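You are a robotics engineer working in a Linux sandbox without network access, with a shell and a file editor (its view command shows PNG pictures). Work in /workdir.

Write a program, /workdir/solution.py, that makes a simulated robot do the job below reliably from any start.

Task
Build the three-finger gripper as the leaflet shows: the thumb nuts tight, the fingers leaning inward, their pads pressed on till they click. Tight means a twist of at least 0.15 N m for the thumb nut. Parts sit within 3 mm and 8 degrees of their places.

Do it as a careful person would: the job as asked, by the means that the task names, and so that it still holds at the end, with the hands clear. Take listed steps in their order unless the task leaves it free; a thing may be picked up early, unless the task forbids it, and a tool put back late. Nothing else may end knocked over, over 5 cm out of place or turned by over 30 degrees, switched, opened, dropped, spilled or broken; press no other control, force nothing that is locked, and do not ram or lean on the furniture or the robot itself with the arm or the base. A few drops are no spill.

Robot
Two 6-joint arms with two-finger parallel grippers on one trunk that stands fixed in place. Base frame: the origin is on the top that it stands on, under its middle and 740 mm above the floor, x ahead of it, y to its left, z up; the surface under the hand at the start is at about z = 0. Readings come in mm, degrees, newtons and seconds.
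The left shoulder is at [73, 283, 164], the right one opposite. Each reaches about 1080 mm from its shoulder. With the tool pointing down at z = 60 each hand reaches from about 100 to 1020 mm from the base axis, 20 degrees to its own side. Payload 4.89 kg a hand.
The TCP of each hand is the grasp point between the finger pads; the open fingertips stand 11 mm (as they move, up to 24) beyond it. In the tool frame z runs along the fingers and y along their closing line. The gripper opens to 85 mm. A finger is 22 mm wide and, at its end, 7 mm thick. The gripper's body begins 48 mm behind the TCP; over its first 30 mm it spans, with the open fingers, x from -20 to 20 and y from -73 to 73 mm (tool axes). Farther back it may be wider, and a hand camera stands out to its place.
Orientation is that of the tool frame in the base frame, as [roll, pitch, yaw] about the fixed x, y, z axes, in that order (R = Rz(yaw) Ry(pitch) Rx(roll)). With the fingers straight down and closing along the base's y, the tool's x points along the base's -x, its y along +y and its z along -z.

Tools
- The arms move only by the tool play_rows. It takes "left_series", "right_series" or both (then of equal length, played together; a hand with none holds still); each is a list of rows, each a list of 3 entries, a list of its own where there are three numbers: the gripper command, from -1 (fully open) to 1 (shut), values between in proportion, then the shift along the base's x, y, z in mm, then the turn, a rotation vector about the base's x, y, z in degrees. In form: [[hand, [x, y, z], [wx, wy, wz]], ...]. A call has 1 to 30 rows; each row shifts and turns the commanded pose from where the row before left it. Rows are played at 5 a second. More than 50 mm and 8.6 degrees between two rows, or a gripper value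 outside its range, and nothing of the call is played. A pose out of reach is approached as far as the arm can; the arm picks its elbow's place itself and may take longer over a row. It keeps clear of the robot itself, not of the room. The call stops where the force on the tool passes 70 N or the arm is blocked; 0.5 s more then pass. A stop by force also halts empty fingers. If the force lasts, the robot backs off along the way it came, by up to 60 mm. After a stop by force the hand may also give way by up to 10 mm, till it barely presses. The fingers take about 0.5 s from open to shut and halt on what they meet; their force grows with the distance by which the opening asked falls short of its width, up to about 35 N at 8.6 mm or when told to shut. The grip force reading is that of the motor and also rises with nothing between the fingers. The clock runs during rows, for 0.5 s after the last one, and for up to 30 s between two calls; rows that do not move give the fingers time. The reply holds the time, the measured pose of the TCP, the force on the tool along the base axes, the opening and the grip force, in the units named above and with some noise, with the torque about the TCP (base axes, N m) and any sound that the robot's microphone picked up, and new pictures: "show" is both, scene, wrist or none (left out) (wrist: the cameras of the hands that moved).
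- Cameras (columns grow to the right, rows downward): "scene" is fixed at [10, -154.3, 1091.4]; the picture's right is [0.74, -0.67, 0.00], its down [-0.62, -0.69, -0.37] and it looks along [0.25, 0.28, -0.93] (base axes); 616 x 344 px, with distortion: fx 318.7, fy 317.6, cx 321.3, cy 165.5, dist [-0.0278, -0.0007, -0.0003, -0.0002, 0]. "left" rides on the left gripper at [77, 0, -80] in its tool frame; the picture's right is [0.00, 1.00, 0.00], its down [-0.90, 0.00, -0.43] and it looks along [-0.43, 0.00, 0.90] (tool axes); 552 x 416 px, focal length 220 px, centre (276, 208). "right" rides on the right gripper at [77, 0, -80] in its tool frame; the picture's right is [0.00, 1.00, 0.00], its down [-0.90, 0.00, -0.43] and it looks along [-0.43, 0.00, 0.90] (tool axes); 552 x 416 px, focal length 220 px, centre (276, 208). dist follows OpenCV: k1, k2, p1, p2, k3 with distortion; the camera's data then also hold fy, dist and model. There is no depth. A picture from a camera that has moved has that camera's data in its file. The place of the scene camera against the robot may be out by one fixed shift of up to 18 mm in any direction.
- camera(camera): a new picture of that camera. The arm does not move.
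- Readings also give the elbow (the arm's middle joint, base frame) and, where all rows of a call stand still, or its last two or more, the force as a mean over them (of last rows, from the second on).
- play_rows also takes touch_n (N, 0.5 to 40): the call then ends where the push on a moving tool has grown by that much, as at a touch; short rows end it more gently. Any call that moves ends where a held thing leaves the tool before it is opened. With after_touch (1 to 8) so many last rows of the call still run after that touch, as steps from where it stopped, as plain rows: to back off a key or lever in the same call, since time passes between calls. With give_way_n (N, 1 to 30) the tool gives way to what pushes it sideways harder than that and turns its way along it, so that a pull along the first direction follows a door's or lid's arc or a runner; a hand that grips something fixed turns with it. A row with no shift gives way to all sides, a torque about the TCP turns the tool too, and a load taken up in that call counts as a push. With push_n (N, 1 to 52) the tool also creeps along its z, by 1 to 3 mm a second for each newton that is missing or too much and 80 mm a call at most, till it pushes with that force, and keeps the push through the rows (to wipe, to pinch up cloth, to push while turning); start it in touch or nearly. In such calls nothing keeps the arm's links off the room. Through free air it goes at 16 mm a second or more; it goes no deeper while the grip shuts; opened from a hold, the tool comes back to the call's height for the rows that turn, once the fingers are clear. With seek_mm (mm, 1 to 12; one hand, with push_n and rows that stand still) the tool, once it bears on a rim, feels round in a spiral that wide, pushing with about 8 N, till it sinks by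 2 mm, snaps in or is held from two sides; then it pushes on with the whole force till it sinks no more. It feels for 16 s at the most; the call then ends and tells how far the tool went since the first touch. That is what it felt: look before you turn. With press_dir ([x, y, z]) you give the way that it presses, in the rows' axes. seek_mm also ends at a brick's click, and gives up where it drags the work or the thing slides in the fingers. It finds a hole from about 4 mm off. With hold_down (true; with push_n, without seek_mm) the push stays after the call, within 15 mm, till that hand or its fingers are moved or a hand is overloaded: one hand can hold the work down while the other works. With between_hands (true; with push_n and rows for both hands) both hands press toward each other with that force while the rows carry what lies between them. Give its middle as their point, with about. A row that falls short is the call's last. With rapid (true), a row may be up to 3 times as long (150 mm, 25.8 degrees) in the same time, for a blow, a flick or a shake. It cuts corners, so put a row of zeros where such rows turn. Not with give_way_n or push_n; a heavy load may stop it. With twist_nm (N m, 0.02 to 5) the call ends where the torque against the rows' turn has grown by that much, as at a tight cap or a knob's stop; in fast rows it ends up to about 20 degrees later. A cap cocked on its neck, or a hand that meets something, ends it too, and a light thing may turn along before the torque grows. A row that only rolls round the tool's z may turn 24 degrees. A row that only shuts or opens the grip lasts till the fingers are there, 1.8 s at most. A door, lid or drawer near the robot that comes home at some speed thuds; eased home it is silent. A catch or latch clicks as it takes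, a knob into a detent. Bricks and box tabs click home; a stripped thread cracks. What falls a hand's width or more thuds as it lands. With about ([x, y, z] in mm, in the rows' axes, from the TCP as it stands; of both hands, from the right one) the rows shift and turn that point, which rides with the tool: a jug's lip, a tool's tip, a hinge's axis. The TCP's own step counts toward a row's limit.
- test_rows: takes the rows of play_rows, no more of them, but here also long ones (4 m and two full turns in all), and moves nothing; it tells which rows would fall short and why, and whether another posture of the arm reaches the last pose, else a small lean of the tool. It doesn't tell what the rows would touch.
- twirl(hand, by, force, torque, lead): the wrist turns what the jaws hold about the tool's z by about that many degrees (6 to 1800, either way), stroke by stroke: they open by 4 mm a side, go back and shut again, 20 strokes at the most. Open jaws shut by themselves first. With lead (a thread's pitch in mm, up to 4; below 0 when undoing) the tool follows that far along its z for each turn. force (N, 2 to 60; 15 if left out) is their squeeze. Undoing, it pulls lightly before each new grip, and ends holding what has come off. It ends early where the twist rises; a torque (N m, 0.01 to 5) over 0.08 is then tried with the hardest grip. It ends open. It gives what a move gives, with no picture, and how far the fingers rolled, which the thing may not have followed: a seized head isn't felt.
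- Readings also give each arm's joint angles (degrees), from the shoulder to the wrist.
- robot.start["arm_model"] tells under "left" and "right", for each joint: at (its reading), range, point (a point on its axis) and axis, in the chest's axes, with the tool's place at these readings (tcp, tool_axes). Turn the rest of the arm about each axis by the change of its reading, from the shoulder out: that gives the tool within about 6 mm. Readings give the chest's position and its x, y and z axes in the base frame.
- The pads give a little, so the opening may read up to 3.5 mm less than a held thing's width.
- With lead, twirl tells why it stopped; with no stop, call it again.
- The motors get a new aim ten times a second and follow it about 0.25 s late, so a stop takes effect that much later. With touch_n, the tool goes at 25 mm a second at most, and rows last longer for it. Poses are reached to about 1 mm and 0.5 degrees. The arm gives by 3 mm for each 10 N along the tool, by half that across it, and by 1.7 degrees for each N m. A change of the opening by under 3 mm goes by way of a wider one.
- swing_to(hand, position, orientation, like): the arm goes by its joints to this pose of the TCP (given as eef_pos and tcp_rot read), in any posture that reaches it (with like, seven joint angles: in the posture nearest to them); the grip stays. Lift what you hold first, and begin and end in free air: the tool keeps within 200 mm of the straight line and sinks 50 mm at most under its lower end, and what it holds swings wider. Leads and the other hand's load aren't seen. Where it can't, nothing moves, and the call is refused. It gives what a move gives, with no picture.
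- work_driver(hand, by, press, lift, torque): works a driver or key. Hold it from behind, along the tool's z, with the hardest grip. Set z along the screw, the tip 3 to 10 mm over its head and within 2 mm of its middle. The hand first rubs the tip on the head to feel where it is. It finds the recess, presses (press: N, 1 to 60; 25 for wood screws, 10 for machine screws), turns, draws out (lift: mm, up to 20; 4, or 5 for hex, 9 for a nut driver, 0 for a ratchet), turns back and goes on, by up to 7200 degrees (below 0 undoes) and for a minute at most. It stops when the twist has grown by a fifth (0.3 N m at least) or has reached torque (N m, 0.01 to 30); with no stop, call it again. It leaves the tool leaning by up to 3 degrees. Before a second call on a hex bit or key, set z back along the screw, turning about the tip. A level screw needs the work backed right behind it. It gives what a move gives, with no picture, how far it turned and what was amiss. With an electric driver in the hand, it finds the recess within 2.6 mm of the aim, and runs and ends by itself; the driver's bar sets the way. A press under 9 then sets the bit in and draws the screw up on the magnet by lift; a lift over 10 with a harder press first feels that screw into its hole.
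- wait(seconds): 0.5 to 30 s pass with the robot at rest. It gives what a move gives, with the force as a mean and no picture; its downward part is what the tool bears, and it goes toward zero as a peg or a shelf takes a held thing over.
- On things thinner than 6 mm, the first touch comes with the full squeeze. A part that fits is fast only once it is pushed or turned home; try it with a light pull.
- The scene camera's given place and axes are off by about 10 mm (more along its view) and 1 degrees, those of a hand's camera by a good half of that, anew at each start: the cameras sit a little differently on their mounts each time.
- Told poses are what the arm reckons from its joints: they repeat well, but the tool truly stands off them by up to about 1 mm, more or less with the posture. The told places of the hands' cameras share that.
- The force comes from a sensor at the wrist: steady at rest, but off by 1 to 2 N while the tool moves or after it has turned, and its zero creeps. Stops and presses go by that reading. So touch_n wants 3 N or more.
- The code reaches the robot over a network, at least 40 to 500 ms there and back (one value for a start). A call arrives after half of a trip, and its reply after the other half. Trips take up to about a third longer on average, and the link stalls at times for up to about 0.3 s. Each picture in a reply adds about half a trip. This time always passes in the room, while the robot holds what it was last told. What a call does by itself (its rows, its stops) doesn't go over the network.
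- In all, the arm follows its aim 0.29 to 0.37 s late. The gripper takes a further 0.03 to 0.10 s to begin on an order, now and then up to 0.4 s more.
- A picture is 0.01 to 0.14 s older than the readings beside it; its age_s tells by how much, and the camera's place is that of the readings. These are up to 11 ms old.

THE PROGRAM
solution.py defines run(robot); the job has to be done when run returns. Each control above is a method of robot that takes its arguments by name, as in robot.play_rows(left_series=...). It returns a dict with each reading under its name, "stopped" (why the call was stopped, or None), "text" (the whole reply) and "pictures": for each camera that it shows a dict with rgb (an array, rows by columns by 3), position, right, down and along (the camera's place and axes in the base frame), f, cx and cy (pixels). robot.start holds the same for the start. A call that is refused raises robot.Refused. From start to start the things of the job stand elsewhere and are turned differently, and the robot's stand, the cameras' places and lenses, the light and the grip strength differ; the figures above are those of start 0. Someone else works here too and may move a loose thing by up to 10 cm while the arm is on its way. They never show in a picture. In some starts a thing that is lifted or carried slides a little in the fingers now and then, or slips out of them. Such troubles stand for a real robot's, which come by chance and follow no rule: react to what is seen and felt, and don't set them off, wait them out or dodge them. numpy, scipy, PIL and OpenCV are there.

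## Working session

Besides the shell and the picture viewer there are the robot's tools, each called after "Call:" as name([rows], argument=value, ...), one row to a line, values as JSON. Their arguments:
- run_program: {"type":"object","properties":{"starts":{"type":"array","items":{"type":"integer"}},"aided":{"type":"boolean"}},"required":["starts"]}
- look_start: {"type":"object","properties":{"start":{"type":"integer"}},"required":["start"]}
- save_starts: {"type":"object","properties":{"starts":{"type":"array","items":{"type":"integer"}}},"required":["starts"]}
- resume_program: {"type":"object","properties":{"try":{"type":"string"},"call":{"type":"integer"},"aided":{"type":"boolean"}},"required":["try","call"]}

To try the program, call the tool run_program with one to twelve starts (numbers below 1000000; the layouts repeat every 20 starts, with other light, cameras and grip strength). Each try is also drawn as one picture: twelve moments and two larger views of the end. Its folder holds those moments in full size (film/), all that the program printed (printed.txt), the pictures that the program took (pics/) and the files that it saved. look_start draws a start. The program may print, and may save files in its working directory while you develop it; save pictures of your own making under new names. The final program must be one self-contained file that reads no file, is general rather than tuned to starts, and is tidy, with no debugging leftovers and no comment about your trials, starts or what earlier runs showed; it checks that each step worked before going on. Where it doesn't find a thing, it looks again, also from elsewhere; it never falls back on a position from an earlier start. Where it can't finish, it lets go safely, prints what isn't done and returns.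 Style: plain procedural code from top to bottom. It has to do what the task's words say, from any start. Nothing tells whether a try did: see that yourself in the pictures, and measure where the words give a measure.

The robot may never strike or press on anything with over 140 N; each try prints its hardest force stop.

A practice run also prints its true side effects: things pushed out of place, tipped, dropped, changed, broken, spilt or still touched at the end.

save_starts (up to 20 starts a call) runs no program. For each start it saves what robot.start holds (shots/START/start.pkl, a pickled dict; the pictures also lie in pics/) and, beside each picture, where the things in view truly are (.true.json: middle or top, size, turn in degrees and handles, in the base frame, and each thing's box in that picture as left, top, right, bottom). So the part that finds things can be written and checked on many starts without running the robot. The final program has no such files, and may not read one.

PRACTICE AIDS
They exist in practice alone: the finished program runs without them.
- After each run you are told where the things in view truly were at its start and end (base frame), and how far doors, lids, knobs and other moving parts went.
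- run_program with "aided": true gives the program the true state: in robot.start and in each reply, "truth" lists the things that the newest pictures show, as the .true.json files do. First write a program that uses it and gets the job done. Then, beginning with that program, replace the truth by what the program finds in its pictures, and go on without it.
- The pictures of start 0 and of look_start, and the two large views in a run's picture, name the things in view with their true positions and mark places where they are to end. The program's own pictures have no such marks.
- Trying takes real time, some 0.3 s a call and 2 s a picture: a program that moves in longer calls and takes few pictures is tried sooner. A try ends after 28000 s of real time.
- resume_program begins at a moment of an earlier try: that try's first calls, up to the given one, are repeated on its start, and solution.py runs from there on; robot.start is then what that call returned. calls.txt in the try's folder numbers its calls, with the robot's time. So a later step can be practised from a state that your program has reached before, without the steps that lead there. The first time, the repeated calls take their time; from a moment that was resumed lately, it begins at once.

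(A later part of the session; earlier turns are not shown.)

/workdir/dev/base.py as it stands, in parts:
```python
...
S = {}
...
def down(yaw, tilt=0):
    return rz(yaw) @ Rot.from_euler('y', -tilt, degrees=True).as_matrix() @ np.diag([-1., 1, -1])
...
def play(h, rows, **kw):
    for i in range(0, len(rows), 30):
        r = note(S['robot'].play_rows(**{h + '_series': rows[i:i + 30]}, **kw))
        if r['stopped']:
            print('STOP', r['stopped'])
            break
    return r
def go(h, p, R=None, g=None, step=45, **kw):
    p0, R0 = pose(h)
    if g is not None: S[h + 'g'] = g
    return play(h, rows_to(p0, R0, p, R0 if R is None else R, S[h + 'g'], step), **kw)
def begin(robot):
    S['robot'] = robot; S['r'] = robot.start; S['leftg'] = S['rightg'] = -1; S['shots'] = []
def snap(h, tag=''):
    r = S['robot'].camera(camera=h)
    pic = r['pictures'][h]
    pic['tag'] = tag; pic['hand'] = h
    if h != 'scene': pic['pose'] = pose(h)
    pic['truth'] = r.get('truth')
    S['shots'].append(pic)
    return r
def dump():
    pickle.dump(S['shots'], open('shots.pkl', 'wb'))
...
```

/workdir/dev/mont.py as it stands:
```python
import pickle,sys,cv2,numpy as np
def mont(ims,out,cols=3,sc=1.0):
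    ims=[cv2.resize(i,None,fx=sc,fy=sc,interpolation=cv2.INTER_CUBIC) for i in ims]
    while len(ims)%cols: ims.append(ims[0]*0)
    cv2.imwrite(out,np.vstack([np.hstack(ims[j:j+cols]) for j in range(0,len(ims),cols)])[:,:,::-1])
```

View /workdir/tmp/a.png

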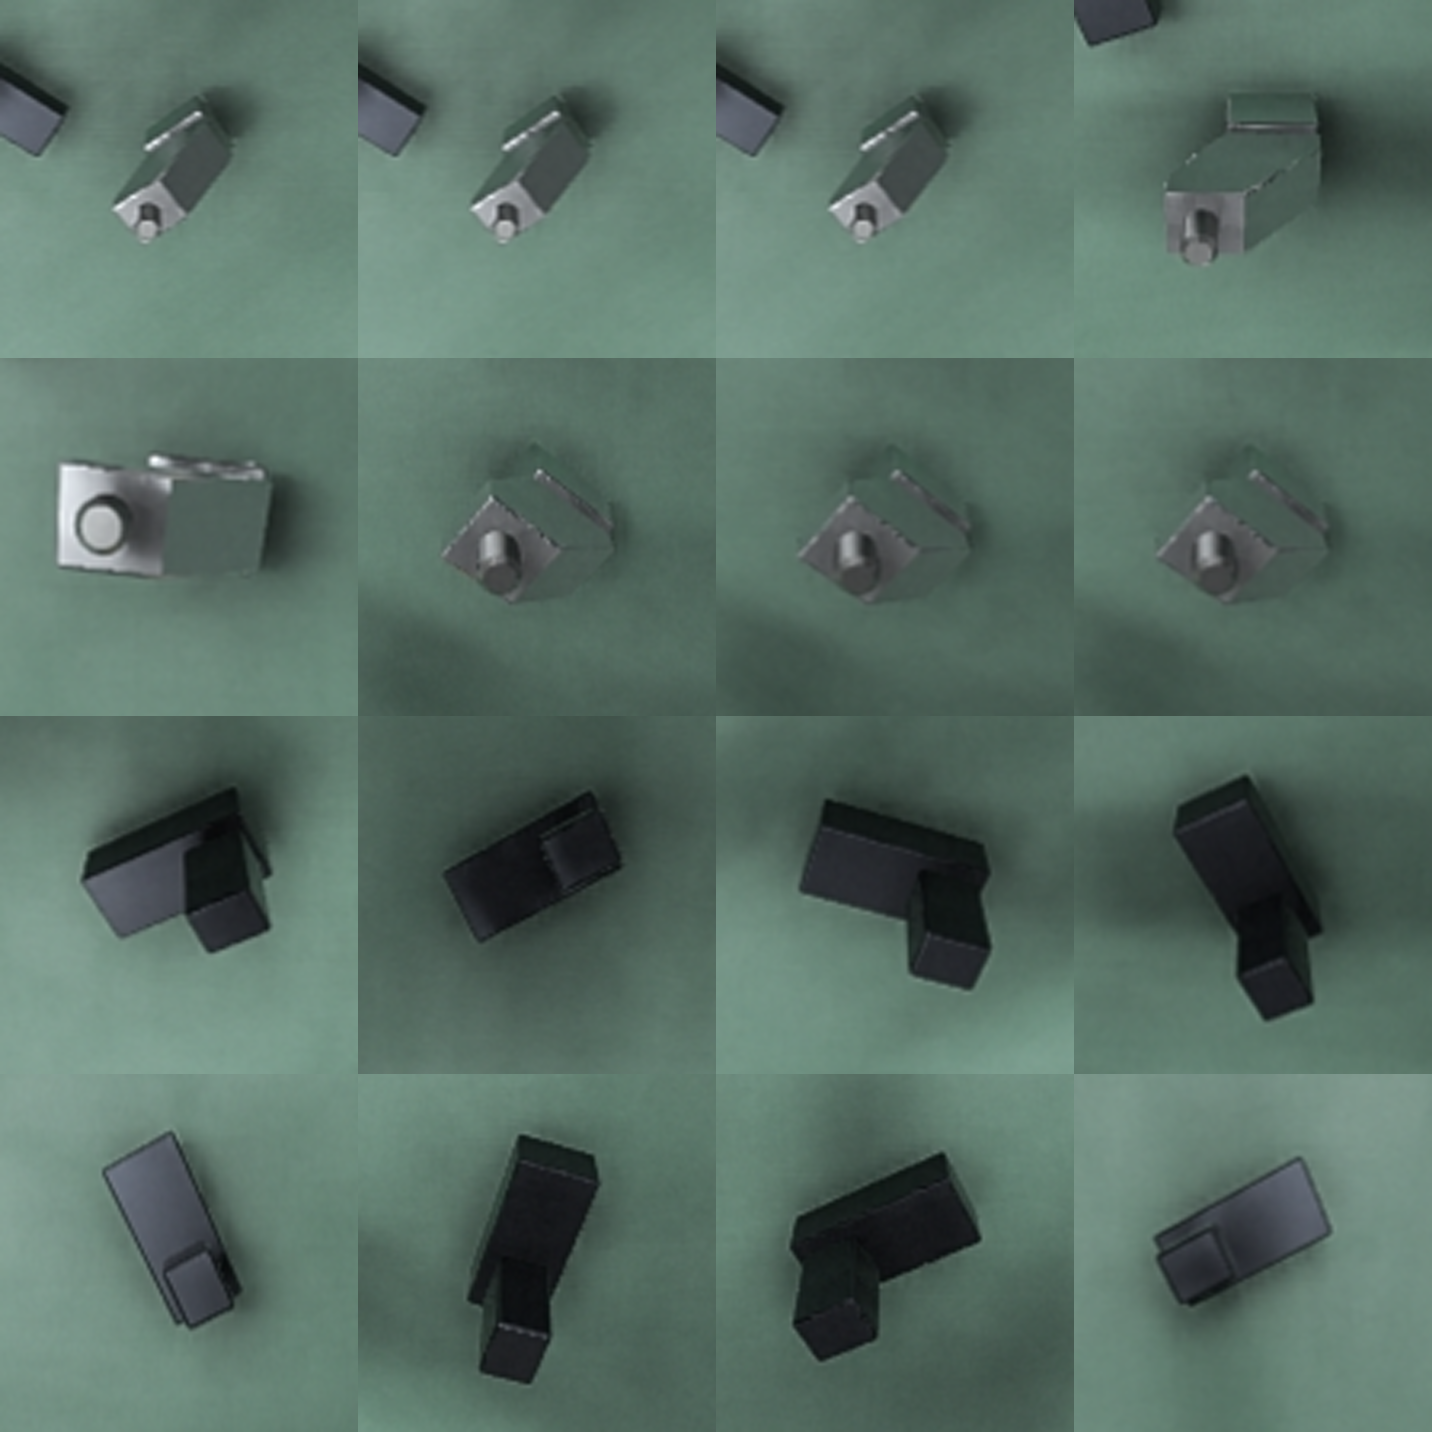

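View /workdir/tmp/b.png

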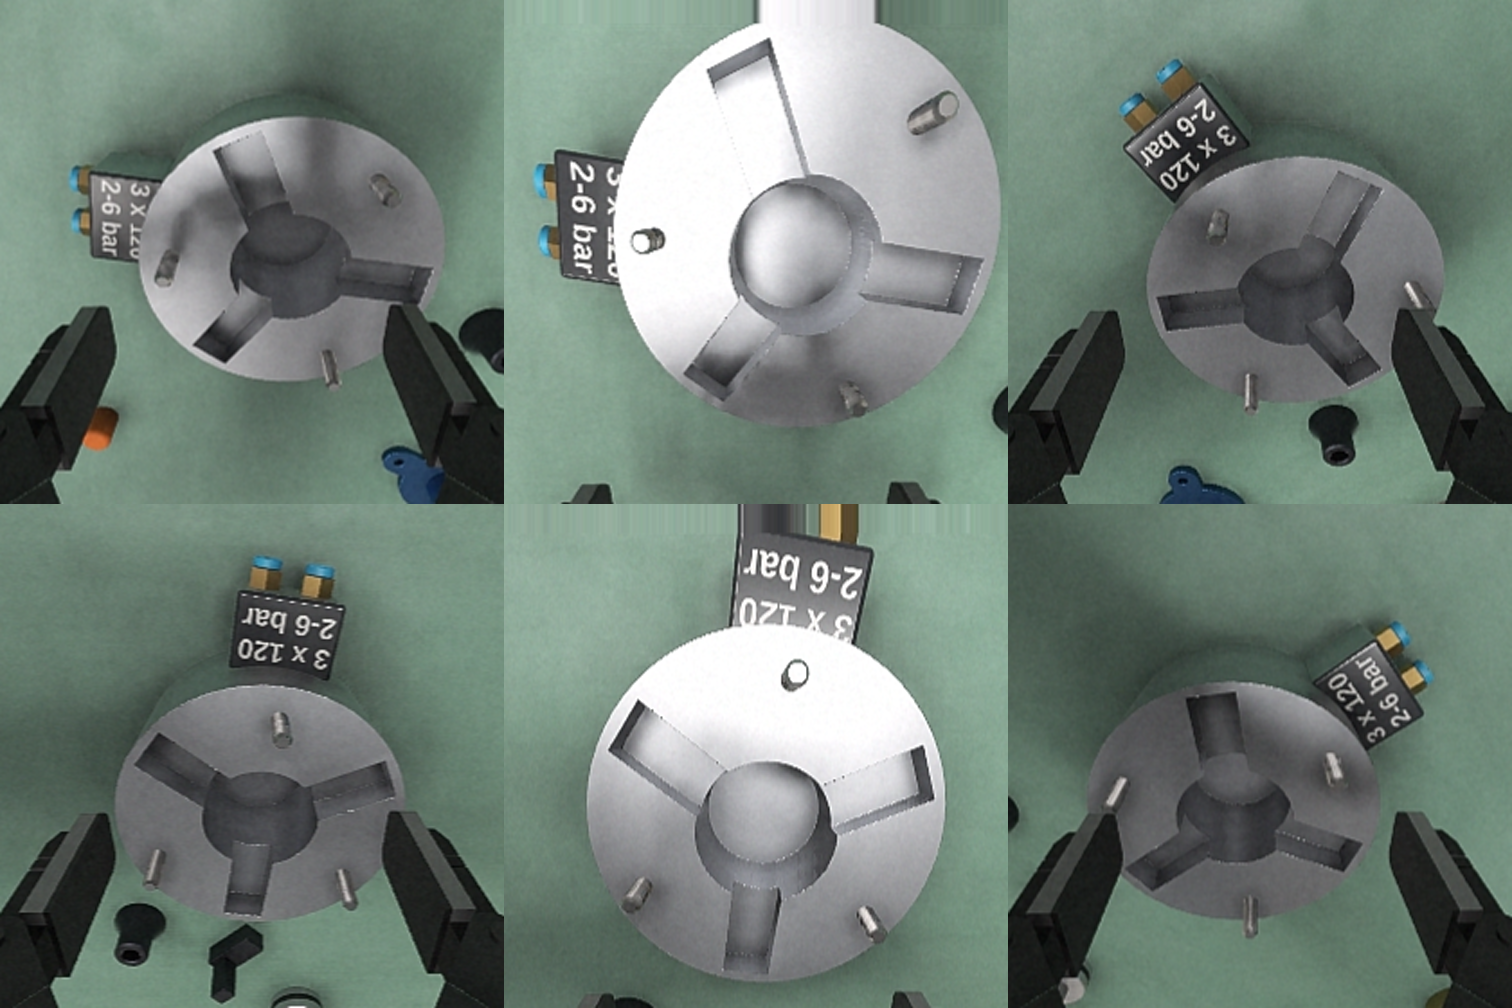

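```bash
cd /workdir; cat runs/004_start1/printed.txt | cut -c1-400; python3 -c "
import sys;sys.path.insert(0,'dev')
from mont import *
s=pickle.load(open('runs/004_start1/shots.pkl','rb'))
def proj(p,X):
    d=np.array(X)-p['position']; z=d@p['along']; return p['cx']+p['f']*(d@p['right'])/z,p['cy']+p['f']*(d@p['down'])/z
def crop(p,X,r):
    u,v=proj(p,X); return cv2.resize(cv2.getRectSubPix(p['rgb'],(2*r,2*r),(float(u),float(v))),(300,300),interpolation=cv2.INTER_CUBIC)
def get(p,n,k=0): return [t for t in p['truth'] if t['name'].endswith(n)][k]['centre']
for i,p in enumerate(s[:32]): print(i,p['pose'][0].round(),get(p,'piston'))
L=[(0,50),(1,50),(3,50),(4,50),(24,40),(25,40),(27,40),(29,40),(31,30),(32,30),(34,30),(36,30),(46,110),(47,110),(49,110),(52,110),(53,35),(54,35),(61,35),(62,35)]
mont([crop(s[i],get(s[i],s[i]['tag']),r) for i,r in L],'tmp/a.png',4,1)
"
```

```text
0 [387. 290.  75.] [454.0, 83.0, 26.0]
1 [387. 225.  75.] [454.0, 83.0, 26.0]
2 [387. 290.  74.] [454.0, 83.0, 26.0]
3 [387. 290.  75.] [454.0, 83.0, 26.0]
4 [452. 290.  75.] [454.0, 83.0, 26.0]
5 [387. 290.  74.] [454.0, 83.0, 26.0]
6 [387. 290.  76.] [454.0, 83.0, 26.0]
7 [387. 354.  75.] [454.0, 83.0, 26.0]
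8 [264. 375. 140.] [454.0, 83.0, 26.0]
9 [264. 375. 140.] [454.0, 83.0, 26.0]
10 [264. 375. 140.] [454.0, 83.0, 26.0]
11 [264. 375.  81.] [454.0, 83.0, 26.0]
12 [328. 375.  73.] [454.0, 83.0, 26.0]
13 [284. 375.  71.] [454.0, 83.0, 26.0]
14 [284. 375.  71.] [454.0, 83.0, 26.0]
15 [284. 375.  71.] [454.0, 83.0, 26.0]
16 [205. 119.  53.] [454.0, 83.0, 26.0]
17 [204.  55.  94.] [454.0, 83.0, 26.0]
18 [204. 118.  52.] [454.0, 83.0, 26.0]
19 [204. 120.  52.] [454.0, 83.0, 26.0]
20 [269. 118.  96.] [454.0, 83.0, 26.0]
21 [204. 119.  52.] [454.0, 83.0, 26.0]
22 [204. 119.  52.] [454.0, 83.0, 26.0]
23 [203. 184.  95.] [454.0, 83.0, 26.0]
24 [454.  84.  94.] [547.0, 59.0, 26.0]
25 [454.  18.  95.] [547.0, 59.0, 26.0]
26 [454.  83.  95.] [547.0, 59.0, 26.0]
27 [454.  83.  95.] [547.0, 59.0, 26.0]
28 [454.  83.  95.] [547.0, 59.0, 26.0]
29 [454.  83.  95.] [547.0, 59.0, 26.0]
30 [454. 149.  94.] [547.0, 59.0, 26.0]
31 [462. -44.  96.] [547.0, 59.0, 26.0]
```

View /workdir/tmp/a.png

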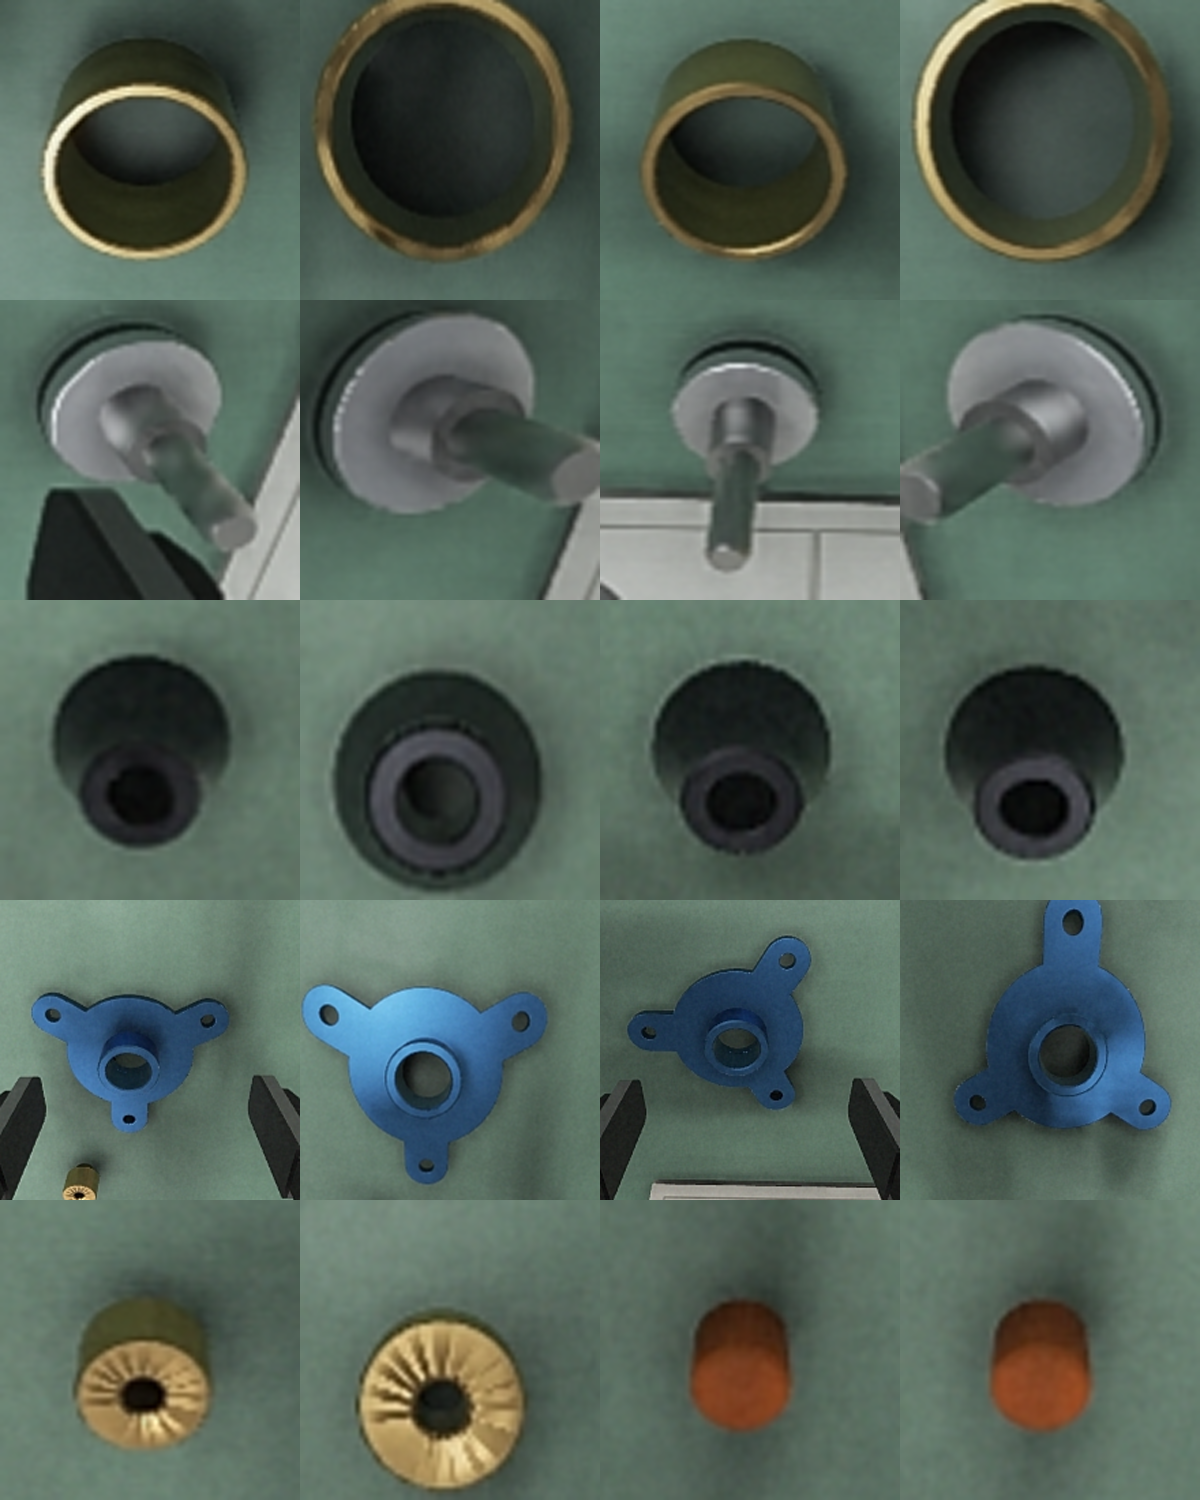

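```bash
cd /workdir; cat > dev/geo.py <<'EOF'
# development only: fits shape parameters, poses and the camera mounts to saved pictures
import sys,pickle,math,numpy as np,cv2
from scipy.spatial.transform import Rotation as Rot
from scipy.optimize import least_squares
sys.path.insert(0,'/workdir/dev')
from mont import mont
def rz(a): return Rot.from_euler('z',a,degrees=True).as_matrix()
def rnd(z0,z1,r0,r1=None,x=0,turn=0,cut=False): return dict(k='r',z=(z0,z1),r=(r0,r0 if r1 is None else r1),x=x,turn=turn,cut=cut)
def blk(z0,z1,a,b=None,turn=0,cut=False): return dict(k='b',z=(z0,z1),r=(np.array(a,float),np.array(a if b is None else b,float)),turn=turn,cut=cut)
def inside(shape,P):
    out=np.zeros(P.shape[:-1],bool)
    for s in shape:
        Q=P@rz(s['turn']) if s['turn'] else P
        t=(Q[...,2]-s['z'][0])/(s['z'][1]-s['z'][0]); a,b=s['r']
        m=(t>=0)&(t<=1)
        if s['k']=='r': m&=np.hypot(Q[...,0]-s['x'],Q[...,1])<=a+(b-a)*t
        else: m&=(Q[...,0]>=a[0]+(b[0]-a[0])*t)&(Q[...,0]<=a[1]+(b[1]-a[1])*t)&(abs(Q[...,1])<=a[2]+(b[2]-a[2])*t)
        out=out&~m if s['cut'] else out|m
    return out
def edges(shape,ref,eye,step=1.5):
    P=[];T=[];K=[]
    for s,s0 in zip(shape,ref):
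        R=rz(s['turn'])
        def line(a,b,L,k):
            n=max(2,int(L/step)); t=(np.arange(n)+.5)/n
            P.append((a+np.outer(t,b-a))@R.T); T.append(np.tile(R@(b-a)/np.linalg.norm(b-a),(n,1))); K.append(np.full(n,k))
        if s['k']=='r':
            for z,r,r0 in zip(s['z'],s['r'],s0['r']):
                n=max(12,int(6.28*r0/step)); a=np.arange(n)*2*np.pi/n
                P.append(np.c_[s['x']+r*np.cos(a),r*np.sin(a),np.full(n,z)]@R.T);T.append(np.c_[-np.sin(a),np.cos(a),0*a]@R.T);K.append(np.zeros(n))
            e=eye@R-[s['x'],0,0]; D=math.hypot(*e[:2]); re=s['r'][0]+(s['r'][1]-s['r'][0])*(e[2]-s['z'][0])/(s['z'][1]-s['z'][0])
            for sg in(-1,1):
                a=math.atan2(e[1],e[0])+sg*math.acos(np.clip(re/D,-1,1))
                line(*[np.array([s['x']+r*math.cos(a),r*math.sin(a),z]) for z,r in zip(s['z'],s['r'])],s0['z'][1]-s0['z'][0],1 if abs(re)<D and not s['cut'] else 2)
        else:
            def cs(s): return [[np.array([x,y,z]) for x,y in((r[0],-r[2]),(r[1],-r[2]),(r[1],r[2]),(r[0],r[2]))] for z,r in zip(s['z'],s['r'])]
            c=cs(s);c0=cs(s0)
            for i in range(4):
                for (a,b),(d,e) in (((0,i),(0,i-1)),((1,i),(1,i-1)),((0,i),(1,i))): line(c[a][b],c[d][e],np.linalg.norm(c0[a][b]-c0[d][e]),0)
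    return np.vstack(P),np.vstack(T),np.concatenate(K)
def visible(shape,P,T,K,eye):
    A=np.cross(T,[.31,.47,.83]);A/=np.linalg.norm(A,axis=1)[:,None];B=np.cross(T,A);a=np.arange(24)*np.pi/12
    f=inside(shape,P[:,None]+.15*(A[:,None]*np.cos(a)[:,None]+B[:,None]*np.sin(a)[:,None])).mean(1)
    ok=np.where(K==0,(f>.05)&(f<.95)&(abs(f-.5)>.05),(K==1)&(f>.2)&(f<.8))
    d=eye-P;d/=np.linalg.norm(d,axis=1)[:,None]
    ok&=~inside(shape,P[:,None]+d[:,None]*np.arange(.6,60,.8)[:,None]).any(1)
    return ok
def cam(p,m):
    R=np.c_[p['right'],p['down'],p['along']]
    return p['position']+R@m[:3],R@Rot.from_rotvec(m[3:6],degrees=True).as_matrix(),p['f']*(1+(m[6]/100 if len(m)>6 else 0))
def proj(c,X):
    d=(X-c[0])@c[1]; return d[...,:2]/d[...,2:]*c[2]+[275.5,207.5]
def measure(img,u,n,k):
    s=np.arange(-k-1,k+1.01,.5); t=n[:,::-1]*[1,-1]; prof=0
    for o in(-1,0,1):
        g=(u[:,None]+n[:,None]*s[:,None]+o*t[:,None]).astype(np.float32)
        prof=prof+cv2.remap(img,g[...,0],g[...,1],cv2.INTER_CUBIC)/3
    G=np.linalg.norm(prof[:,2:]-prof[:,:-2],axis=2); s=s[1:-1]
    pk=(G[:,1:-1]>=G[:,2:])&(G[:,1:-1]>=G[:,:-2])
    W=G[:,1:-1]*pk*np.exp(-(s[1:-1]/k)**2); j=W.argmax(1)+1;i=np.arange(len(u))
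    a,b,c=G[i,j-1],G[i,j],G[i,j+1]
    return s[j]+.5*np.clip(.5*(a-c)/(a-2*b+c-1e-9),-1,1),b*(W.max(1)>0)
def fingermask(u): return (u[:,1]>245)&(abs(u[:,0]-276)>70)|(u[:,1]>370)
def bundle(shots,makers,par,free,ks=(8,6,4,3,2,2,1.5),prior={}):
    # par: dict name->value ; shots: list of (pic,part)
    def pose(q,n): return np.array([q[n+'.x'],q[n+'.y'],q.get(n+'.z',0)]),rz(q.get(n+'.a',0))
    def mount(q,h): return np.array([q.get(h+str(i),0) for i in range(7)])
    def shp(q,n): 
        b=n.rstrip('0123456789'); return makers[b](**{k.split('_',1)[1]:v for k,v in q.items() if k.startswith(b+'_')})
    par0=dict(par)
    for k in ks:
        obs=[]
        for p,n in shots:
            if 'img' not in p: p['img']=cv2.GaussianBlur(np.sqrt(p['rgb'].astype(np.float32))*16,(0,0),.6)
            c=cam(p,mount(par,p['hand']));t,R=pose(par,n);sh=shp(par,n);eye=(c[0]-t)@R
            P,T,K=edges(sh,sh,eye);ok=visible(sh,P,T,K,eye)
            u=proj(c,P@R.T+t);d=proj(c,(P+.1*T)@R.T+t)-u;L=np.linalg.norm(d,axis=1);nn=d[:,::-1]*[1,-1]/L[:,None]
            ok&=(u>6).all(1)&(u<[546,410]).all(1)&~fingermask(u)
            if ok.sum()<5: continue
            s,g=measure(p['img'],u[ok],nn[ok],k)
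            obs.append((p,n,sh,ok,u[ok]+nn[ok]*s[:,None],nn[ok],np.clip(g/12,0,1)*np.sqrt(L[ok]/L.max()),u[ok]))
        def res(x):
            q=dict(par);q.update(zip(free,x));out=[]
            for p,n,sh,ok,tg,nn,w,_ in obs:
                c=cam(p,mount(q,p['hand']));t,R=pose(q,n)
                P=edges(shp(q,n),sh,(c[0]-t)@R)[0][ok]
                out.append(((proj(c,P@R.T+t)-tg)*nn).sum(1)*w)
            return np.concatenate(out)
        x=np.array([par.get(f,0) for f in free],float);r=res(x)
        J=np.array([(res(x+1e-3*e)-r)/1e-3 for e in np.eye(len(x))]).T
        pw=np.array([prior.get(f,.3) for f in free])**2;x0=np.array([par0.get(f,0) for f in free]);dx=0*x
        for it in range(12):
            w=1/(1+((r+J@dx)/(k*.2))**2);H=J.T@(J*w[:,None])+np.diag(pw)
            dx=-np.linalg.solve(H,J.T@(w*r)+pw*(x-x0))
        par.update(zip(free,x+dx))
    print('median res',np.median(abs(r[r!=0])));print({f:round(float(par[f]),2) for f in free})
    return obs
def draw(obs,out,cols=4,size=380):
    ims=[]
    for p,n,sh,ok,tg,nn,w,u in obs:
        c=(u.min(0)+u.max(0))/2;r=(u.max(0)-u.min(0)).max()/2+6;sc=size/2/r
        M=np.array([[sc,0,size/2-sc*c[0]],[0,sc,size/2-sc*c[1]]])
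        im=cv2.warpAffine((255*(p['rgb']/255.)**.7).astype(np.uint8),M,(size,size),flags=cv2.INTER_CUBIC)
        for a in u: cv2.circle(im,tuple(np.round(M@[*a,1]).astype(int).tolist()),1,(255,0,0),-1)
        ims.append(im)
    mont(ims,out,cols)
A3=(0,120,240)
makers=dict(
 housing=lambda R,H,rb,zb,sw,sl,zs,rs,ds,hs:[rnd(0,H,R),rnd(zb,H,rb,cut=True)]+[blk(zs,H,(15,sl,sw),turn=a+60,cut=True) for a in A3]+[rnd(H,hs,ds,x=rs,turn=a) for a in A3],
 liner=lambda R,r,H:[rnd(0,H,R),rnd(0,H,r,cut=True)],
 piston=lambda R,h,r1,h1,r2,H:[rnd(0,h,R),rnd(h,h1,r1),rnd(h1,H,r2)],
 cone=lambda R,h0,h1,r1,r,H:[rnd(0,h0,R),rnd(h0,h1,R,r1),rnd(h1,H,r1),rnd(0,H,r,cut=True)],
 plate=lambda R,h,rh,ri,H,rs,re,ro:[rnd(0,h,R),rnd(h,H,rh)]+[blk(0,h,(20,rs,re),turn=a) for a in A3]+[rnd(0,h,re,x=rs,turn=a) for a in A3]+[rnd(0,h,ro,x=rs,turn=a,cut=True) for a in A3]+[rnd(0,H,ri,cut=True)],
 nut=lambda R,r,H:[rnd(0,H,R),rnd(0,H,r,cut=True)],
 pad=lambda R,H:[rnd(0,H,R)],
 jaw=lambda L,w,h,a,b,pw,H:[blk(0,h,(-L,L,w)),blk(h,H,(a,b,pw))],
 finger=lambda L,w,h,w1,a,b,h1,px,pr,H:[blk(0,h,(-L,L,w)),blk(h,h1,(-L,L,w1),(a,b,w1)),rnd(h1,H,pr,x=px)])
EOF
cat > dev/g1.py <<'EOF'
from geo import *
s=pickle.load(open('/workdir/runs/004_start1/shots.pkl','rb'))
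def P(n,**k): return {n+'_'+a:b for a,b in k.items()}
par={'housing.x':327+13,'housing.y':25+5,'housing.a':172,**P('housing',R=58,H=52,rb=22.5,zb=12,sw=8.5,sl=54,zs=42,rs=46,ds=3,hs=69)}
sh=[(p,'housing') for p in s if p['tag']=='housing']
M=['right%d'%i for i in range(6)]
bundle(sh,makers,par,['housing.x','housing.y','housing.a']+M,ks=(16,12,8,6))
obs=bundle(sh,makers,par,[k for k in par if k!='housing_R'],ks=(6,4,3,2,2))
draw(obs[:6],'/workdir/tmp/a.png',3,480)
pickle.dump(par,open('/workdir/tmp/par.pkl','wb'))
EOF
cd dev; time python3 g1.py
```

```text
median res 0.8465143960178468
{'housing.x': 343.9, 'housing.y': 30.11, 'housing.a': 172.02, 'right0': 0.58, 'right1': -2.77, 'right2': -12.39, 'right3': 0.33, 'right4': 0.38, 'right5': 0.23}
median res 0.43526296574101997
{'housing.x': 343.97, 'housing.y': 30.09, 'housing.a': 171.74, 'housing_H': 49.88, 'housing_rb': 23.28, 'housing_zb': 9.06, 'housing_sw': 8.72, 'housing_sl': 53.35, 'housing_zs': 38.51, 'housing_rs': 44.46, 'housing_ds': 2.18, 'housing_hs': 68.6, 'right0': 0.28, 'right1': -1.57, 'right2': -10.27, 'right3': 0.92, 'right4': 0.46, 'right5': 0.38}
real	0m4.190s
user	0m4.443s
sys	0m0.347s
```

View /workdir/tmp/a.png

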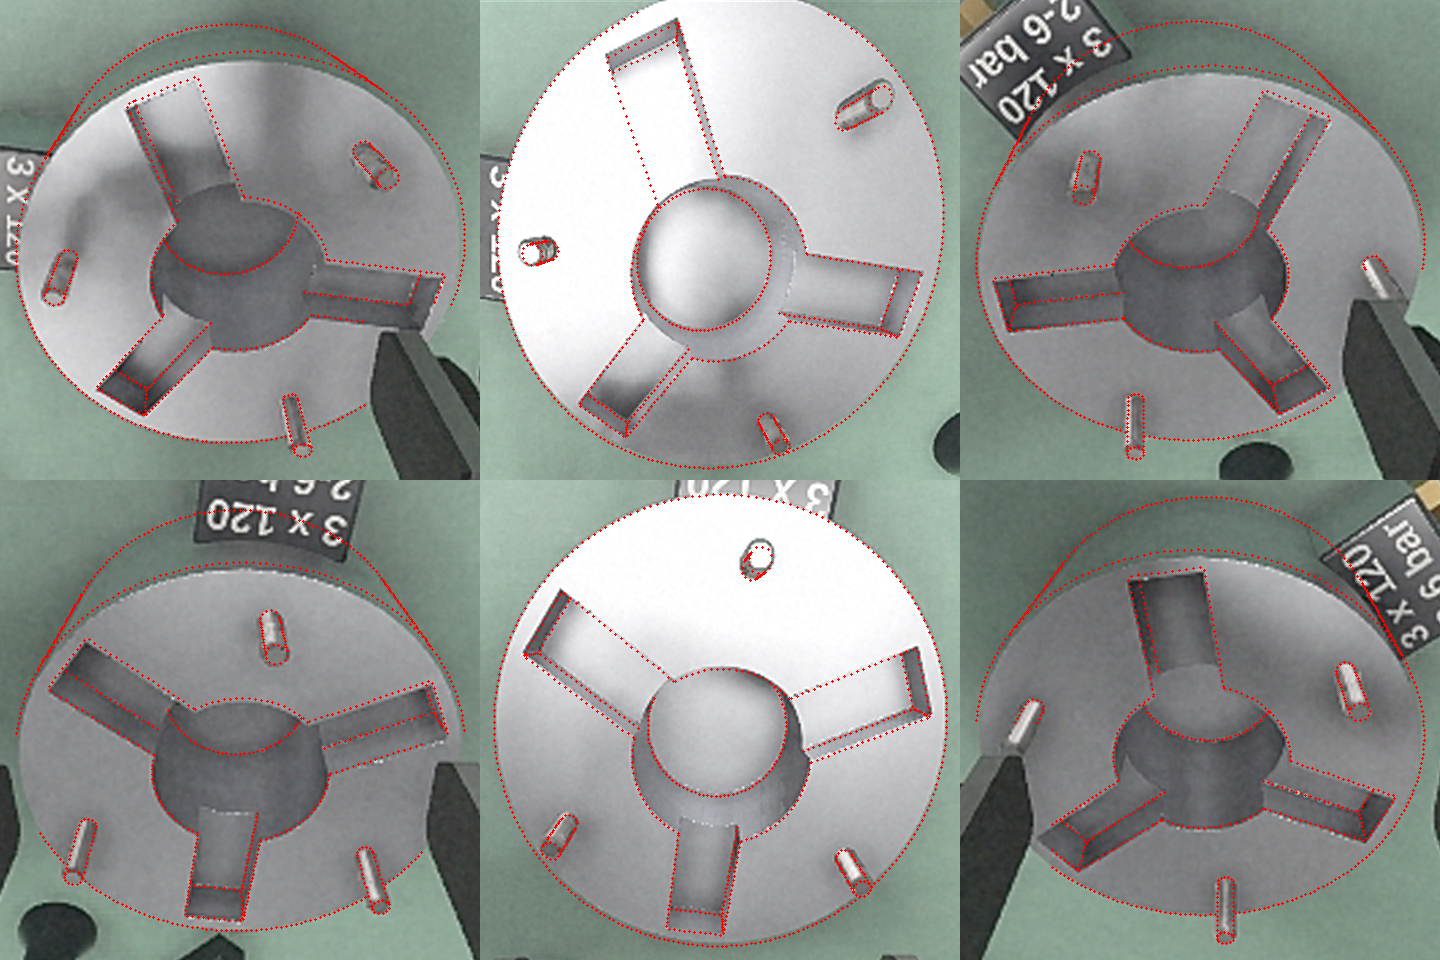

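```bash
cd /workdir; cat > dev/g1.py <<'EOF'
from geo import *
s=pickle.load(open('/workdir/runs/004_start1/shots.pkl','rb'))
def P(n,**k): return {n+'_'+a:b for a,b in k.items()}
par={'housing.x':344,'housing.y':30,'housing.a':171.8,**P('housing',R=56,H=51,rb=22.5,zb=10,sw=8.5,sl=52,zs=40,rs=44,ds=2.8,hs=69)}
sh=[(p,'housing') for p in s if p['tag']=='housing']
M=['right%d'%i for i in range(6)]
bundle(sh,makers,par,['housing.x','housing.y','housing.a']+M,ks=(12,8,6))
obs=bundle(sh,makers,par,[k for k in par if k!='housing_hs'],ks=(6,4,4,3,3,2,2,2))
par.update({'plate.x':474,'plate.y':-171,'plate.a':-88,**P('plate',R=34,h=4,rh=15,ri=10,H=19,rs=44,re=10,ro=3.5)})
par.update({'nut.x':368,'nut.y':-355,**P('nut',R=10.5,r=3.5,H=18)})
par.update({'cone.x':462,'cone.y':-44,**P('cone',R=16,h0=2,h1=12,r1=9,r=5.5,H=24)})
par.update({'pad.x':228,'pad.y':-294,**P('pad',R=8.5,H=19)})
for n in['plate','nut','cone','pad']:
    s1=[(p,n) for p in s if p['tag']==n]
    bundle(s1,makers,par,[k for k in par if k.startswith(n+'.')],ks=(20,16,12,12,8,6,4) if n=='plate' else (6,4))
    sh+=s1
obs=bundle(sh,makers,par,[k for k in par if k!='housing_hs']+['right6'],ks=(6,4,4,3,3,2,2,2))
draw([obs[i] for i in(0,4,8,9,15,16,23,24,30)],'/workdir/tmp/a.png',3,420)
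pickle.dump(par,open('/workdir/tmp/par.pkl','wb'))
EOF
cd dev; time python3 g1.py | tail -2
```

```text
median res 0.17308612612983415
{'housing.x': 343.38, 'housing.y': 29.95, 'housing.a': 171.85, 'housing_R': 55.9, 'housing_H': 51.64, 'housing_rb': 22.54, 'housing_zb': 11.69, 'housing_sw': 8.4, 'housing_sl': 51.97, 'housing_zs': 39.79, 'housing_rs': 43.73, 'housing_ds': 2.13, 'right0': 0.65, 'right1': -2.87, 'right2': -8.15, 'right3': 0.37, 'right4': 0.34, 'right5': 0.22, 'plate.x': 465.46, 'plate.y': -175.38, 'plate.a': -91.94, 'plate_R': 32.84, 'plate_h': 4.6, 'plate_rh': 14.73, 'plate_ri': 10.93, 'plate_H': 18.02, 'plate_rs': 43.94, 'plate_re': 10.37, 'plate_ro': 3.65, 'nut.x': 368.72, 'nut.y': -354.85, 'nut_R': 9.83, 'nut_r': 3.29, 'nut_H': 17.79, 'cone.x': 462.53, 'cone.y': -43.14, 'cone_R': 15.95, 'cone_h0': 1.45, 'cone_h1': 21.14, 'cone_r1': 9.8, 'cone_r': 5.58, 'cone_H': 22.64, 'pad.x': 228.32, 'pad.y': -293.91, 'pad_R': 8.31, 'pad_H': 16.94, 'right6': -0.16}
real	0m23.843s
user	0m25.344s
sys	0m0.436s
```

View /workdir/tmp/a.png

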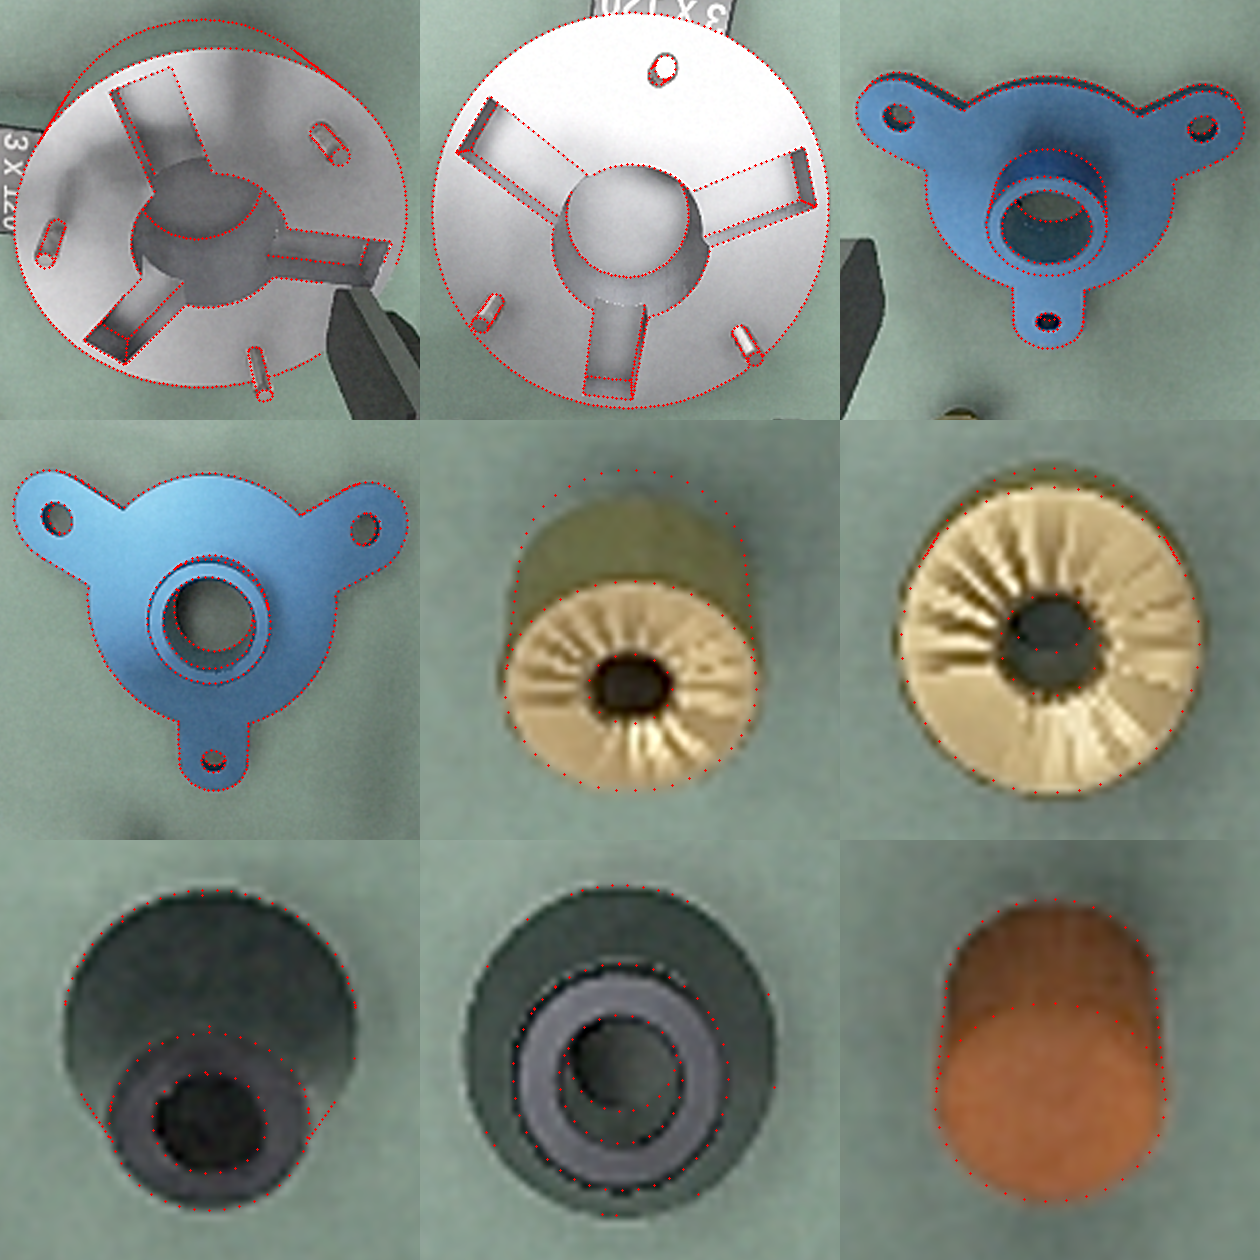

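```bash
cd /workdir; cat > dev/g2.py <<'EOF'
from geo import *
s=pickle.load(open('/workdir/runs/004_start1/shots.pkl','rb'))
def P(n,**k): return {n+'_'+a:b for a,b in k.items()}
par={'liner.x':387,'liner.y':290,**P('liner',R=22,r=19,H=28)}
sh=[(p,'liner') for p in s if p['tag']=='liner']
M=['left%d'%i for i in range(6)]
bundle(sh,makers,par,['liner.x','liner.y']+M[:3],ks=(16,12,8,6,4,3))
par.update({'jaw.x':204,'jaw.y':119,'jaw.a':26,**P('jaw',L=17,w=8,h=11.5,a=5,b=16,pw=5,H=32)})
par.update({'finger.x':264.6,'finger.y':380.5,'finger.a':263,**P('finger',L=10,w=9,h=20,w1=7,a=6,b=21,h1=42,px=15,pr=3,H=52)})
par.update({'piston.x':547,'piston.y':59,**P('piston',R=18.5,h=10,r1=8,h1=24,r2=5,H=52.5)})
for n in['jaw','finger','piston']:
    s1=[(p,n) for p in s if p['tag']==n]
    bundle(s1,makers,par,[k for k in par if k.startswith(n+'.')],ks=(6,4,4))
    sh+=s1
obs=bundle(sh,makers,par,[k for k in par if k!='liner_H']+M[3:],ks=(6,4,4,3,3,2,2,2))
draw([obs[i] for i in(0,8,9,11,16,19,20,24,27)],'/workdir/tmp/a.png',3,380)
EOF
cd dev; time python3 g2.py | tail -2; cd ..
cat > dev/e3.py <<'EOF'
def grip(h, g):
    S[h+'g'] = g
    return play(h, [[g,[0,0,0],[0,0,0]]]*2)
def run(robot):
    begin(robot)
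    def get(r, n, k=0): return [t for t in r['truth'] if t['name'].endswith(n)][k]
    go('left', [400, 300, 330]); go('right', [400, -300, 330])
    for h, n, k, z, yaw in [('left','liner',0,30,0),('left','finger',2,30,-104),('left','jaw',0,36,26),('left','piston',0,52,0),('left','cone',0,32,0),('right','nut',0,27,0),('right','pad',1,27,0),('right','plate',0,30,0)]:
        o = 'left' if h == 'right' else 'right'
        sg = 1 if h == 'left' else -1
        go(o, [420, -sg*300, 330], down(0))
        r = robot.start
        for it in range(2):
            c = np.array(get(r, n, k)['centre'])
            go(h, [c[0], c[1], 200], down(yaw))
            go(h, [c[0], c[1], 80], down(yaw), g=-0.3)
            r = snap(h, n+'_above')
            if np.linalg.norm(c - get(r,n,k)['centre']) < 2: break
        go(h, [c[0], c[1], z], down(yaw), step=20)
        r = grip(h, 1); print(n, r[h+'_grip_width'], r[h+'_grip_force'], r[h+'_force'])
        snap(h, n+'_grip')
        go(h, [c[0], c[1], 200])
        snap(h, n+'_held')
        go(h, [380, 0, 330], down(sg*-90+90*sg))
        r = snap(h, n+'_held'); print(get(r,n,k), pose(h)[0])
        for tilt in (64, 90):
            R = down(sg*90, tilt)
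            tgt = np.array([380, 0, 330 - z + 10])
            go(o, tgt - R @ np.array([50, 0, 160]), R)
            if tilt == 90:
                go(h, [380, 0, 330], down(sg*-90, 60))
                tgt = np.array([380, 0, 330]) + pose(h)[1] @ [0, 0, z]
            else:
                go(h, [380, 0, 330], down(sg*-90))
            go(o, tgt - R @ np.array([60, 0, 55]), R)
            snap(o, n+'_side')
            go(o, tgt - R @ np.array([50, 0, 160]), R)
        go(h, [380, 0, 330], down(sg*-90))
        go(o, [420, -sg*300, 330], down(0))
        go(h, [c[0], c[1], 200], down(yaw))
        go(h, [c[0], c[1], z+.5], step=25)
        grip(h, -0.3)
        go(h, [c[0], c[1], 200])
        go(h, [420, sg*300, 330], down(0), g=-1)
    dump()
EOF
cat dev/base.py dev/e3.py > solution.py
```

```text
median res 0.26447113970663555
{'liner.x': 387.04, 'liner.y': 289.85, 'liner_R': 21.5, 'liner_r': 19.22, 'left0': -0.13, 'left1': 0.19, 'left2': 7.4, 'jaw.x': 204.63, 'jaw.y': 119.62, 'jaw.a': 26.66, 'jaw_L': 16.76, 'jaw_w': 7.79, 'jaw_h': 11.94, 'jaw_a': 3.85, 'jaw_b': 15.41, 'jaw_pw': 4.6, 'jaw_H': 31.79, 'finger.x': 265.78, 'finger.y': 381.03, 'finger.a': 262.87, 'finger_L': 10.47, 'finger_w': 8.8, 'finger_h': 15.49, 'finger_w1': 6.85, 'finger_a': 6.54, 'finger_b': 21.55, 'finger_h1': 42.88, 'finger_px': 14.34, 'finger_pr': 2.9, 'finger_H': 52.73, 'piston.x': 547.59, 'piston.y': 58.95, 'piston_R': 18.22, 'piston_h': 13.95, 'piston_r1': 7.88, 'piston_h1': 28.35, 'piston_r2': 4.93, 'piston_H': 51.68, 'left3': -0.3, 'left4': 0.45, 'left5': 0.2}
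real	0m8.768s
user	0m9.612s
sys	0m0.212s
```

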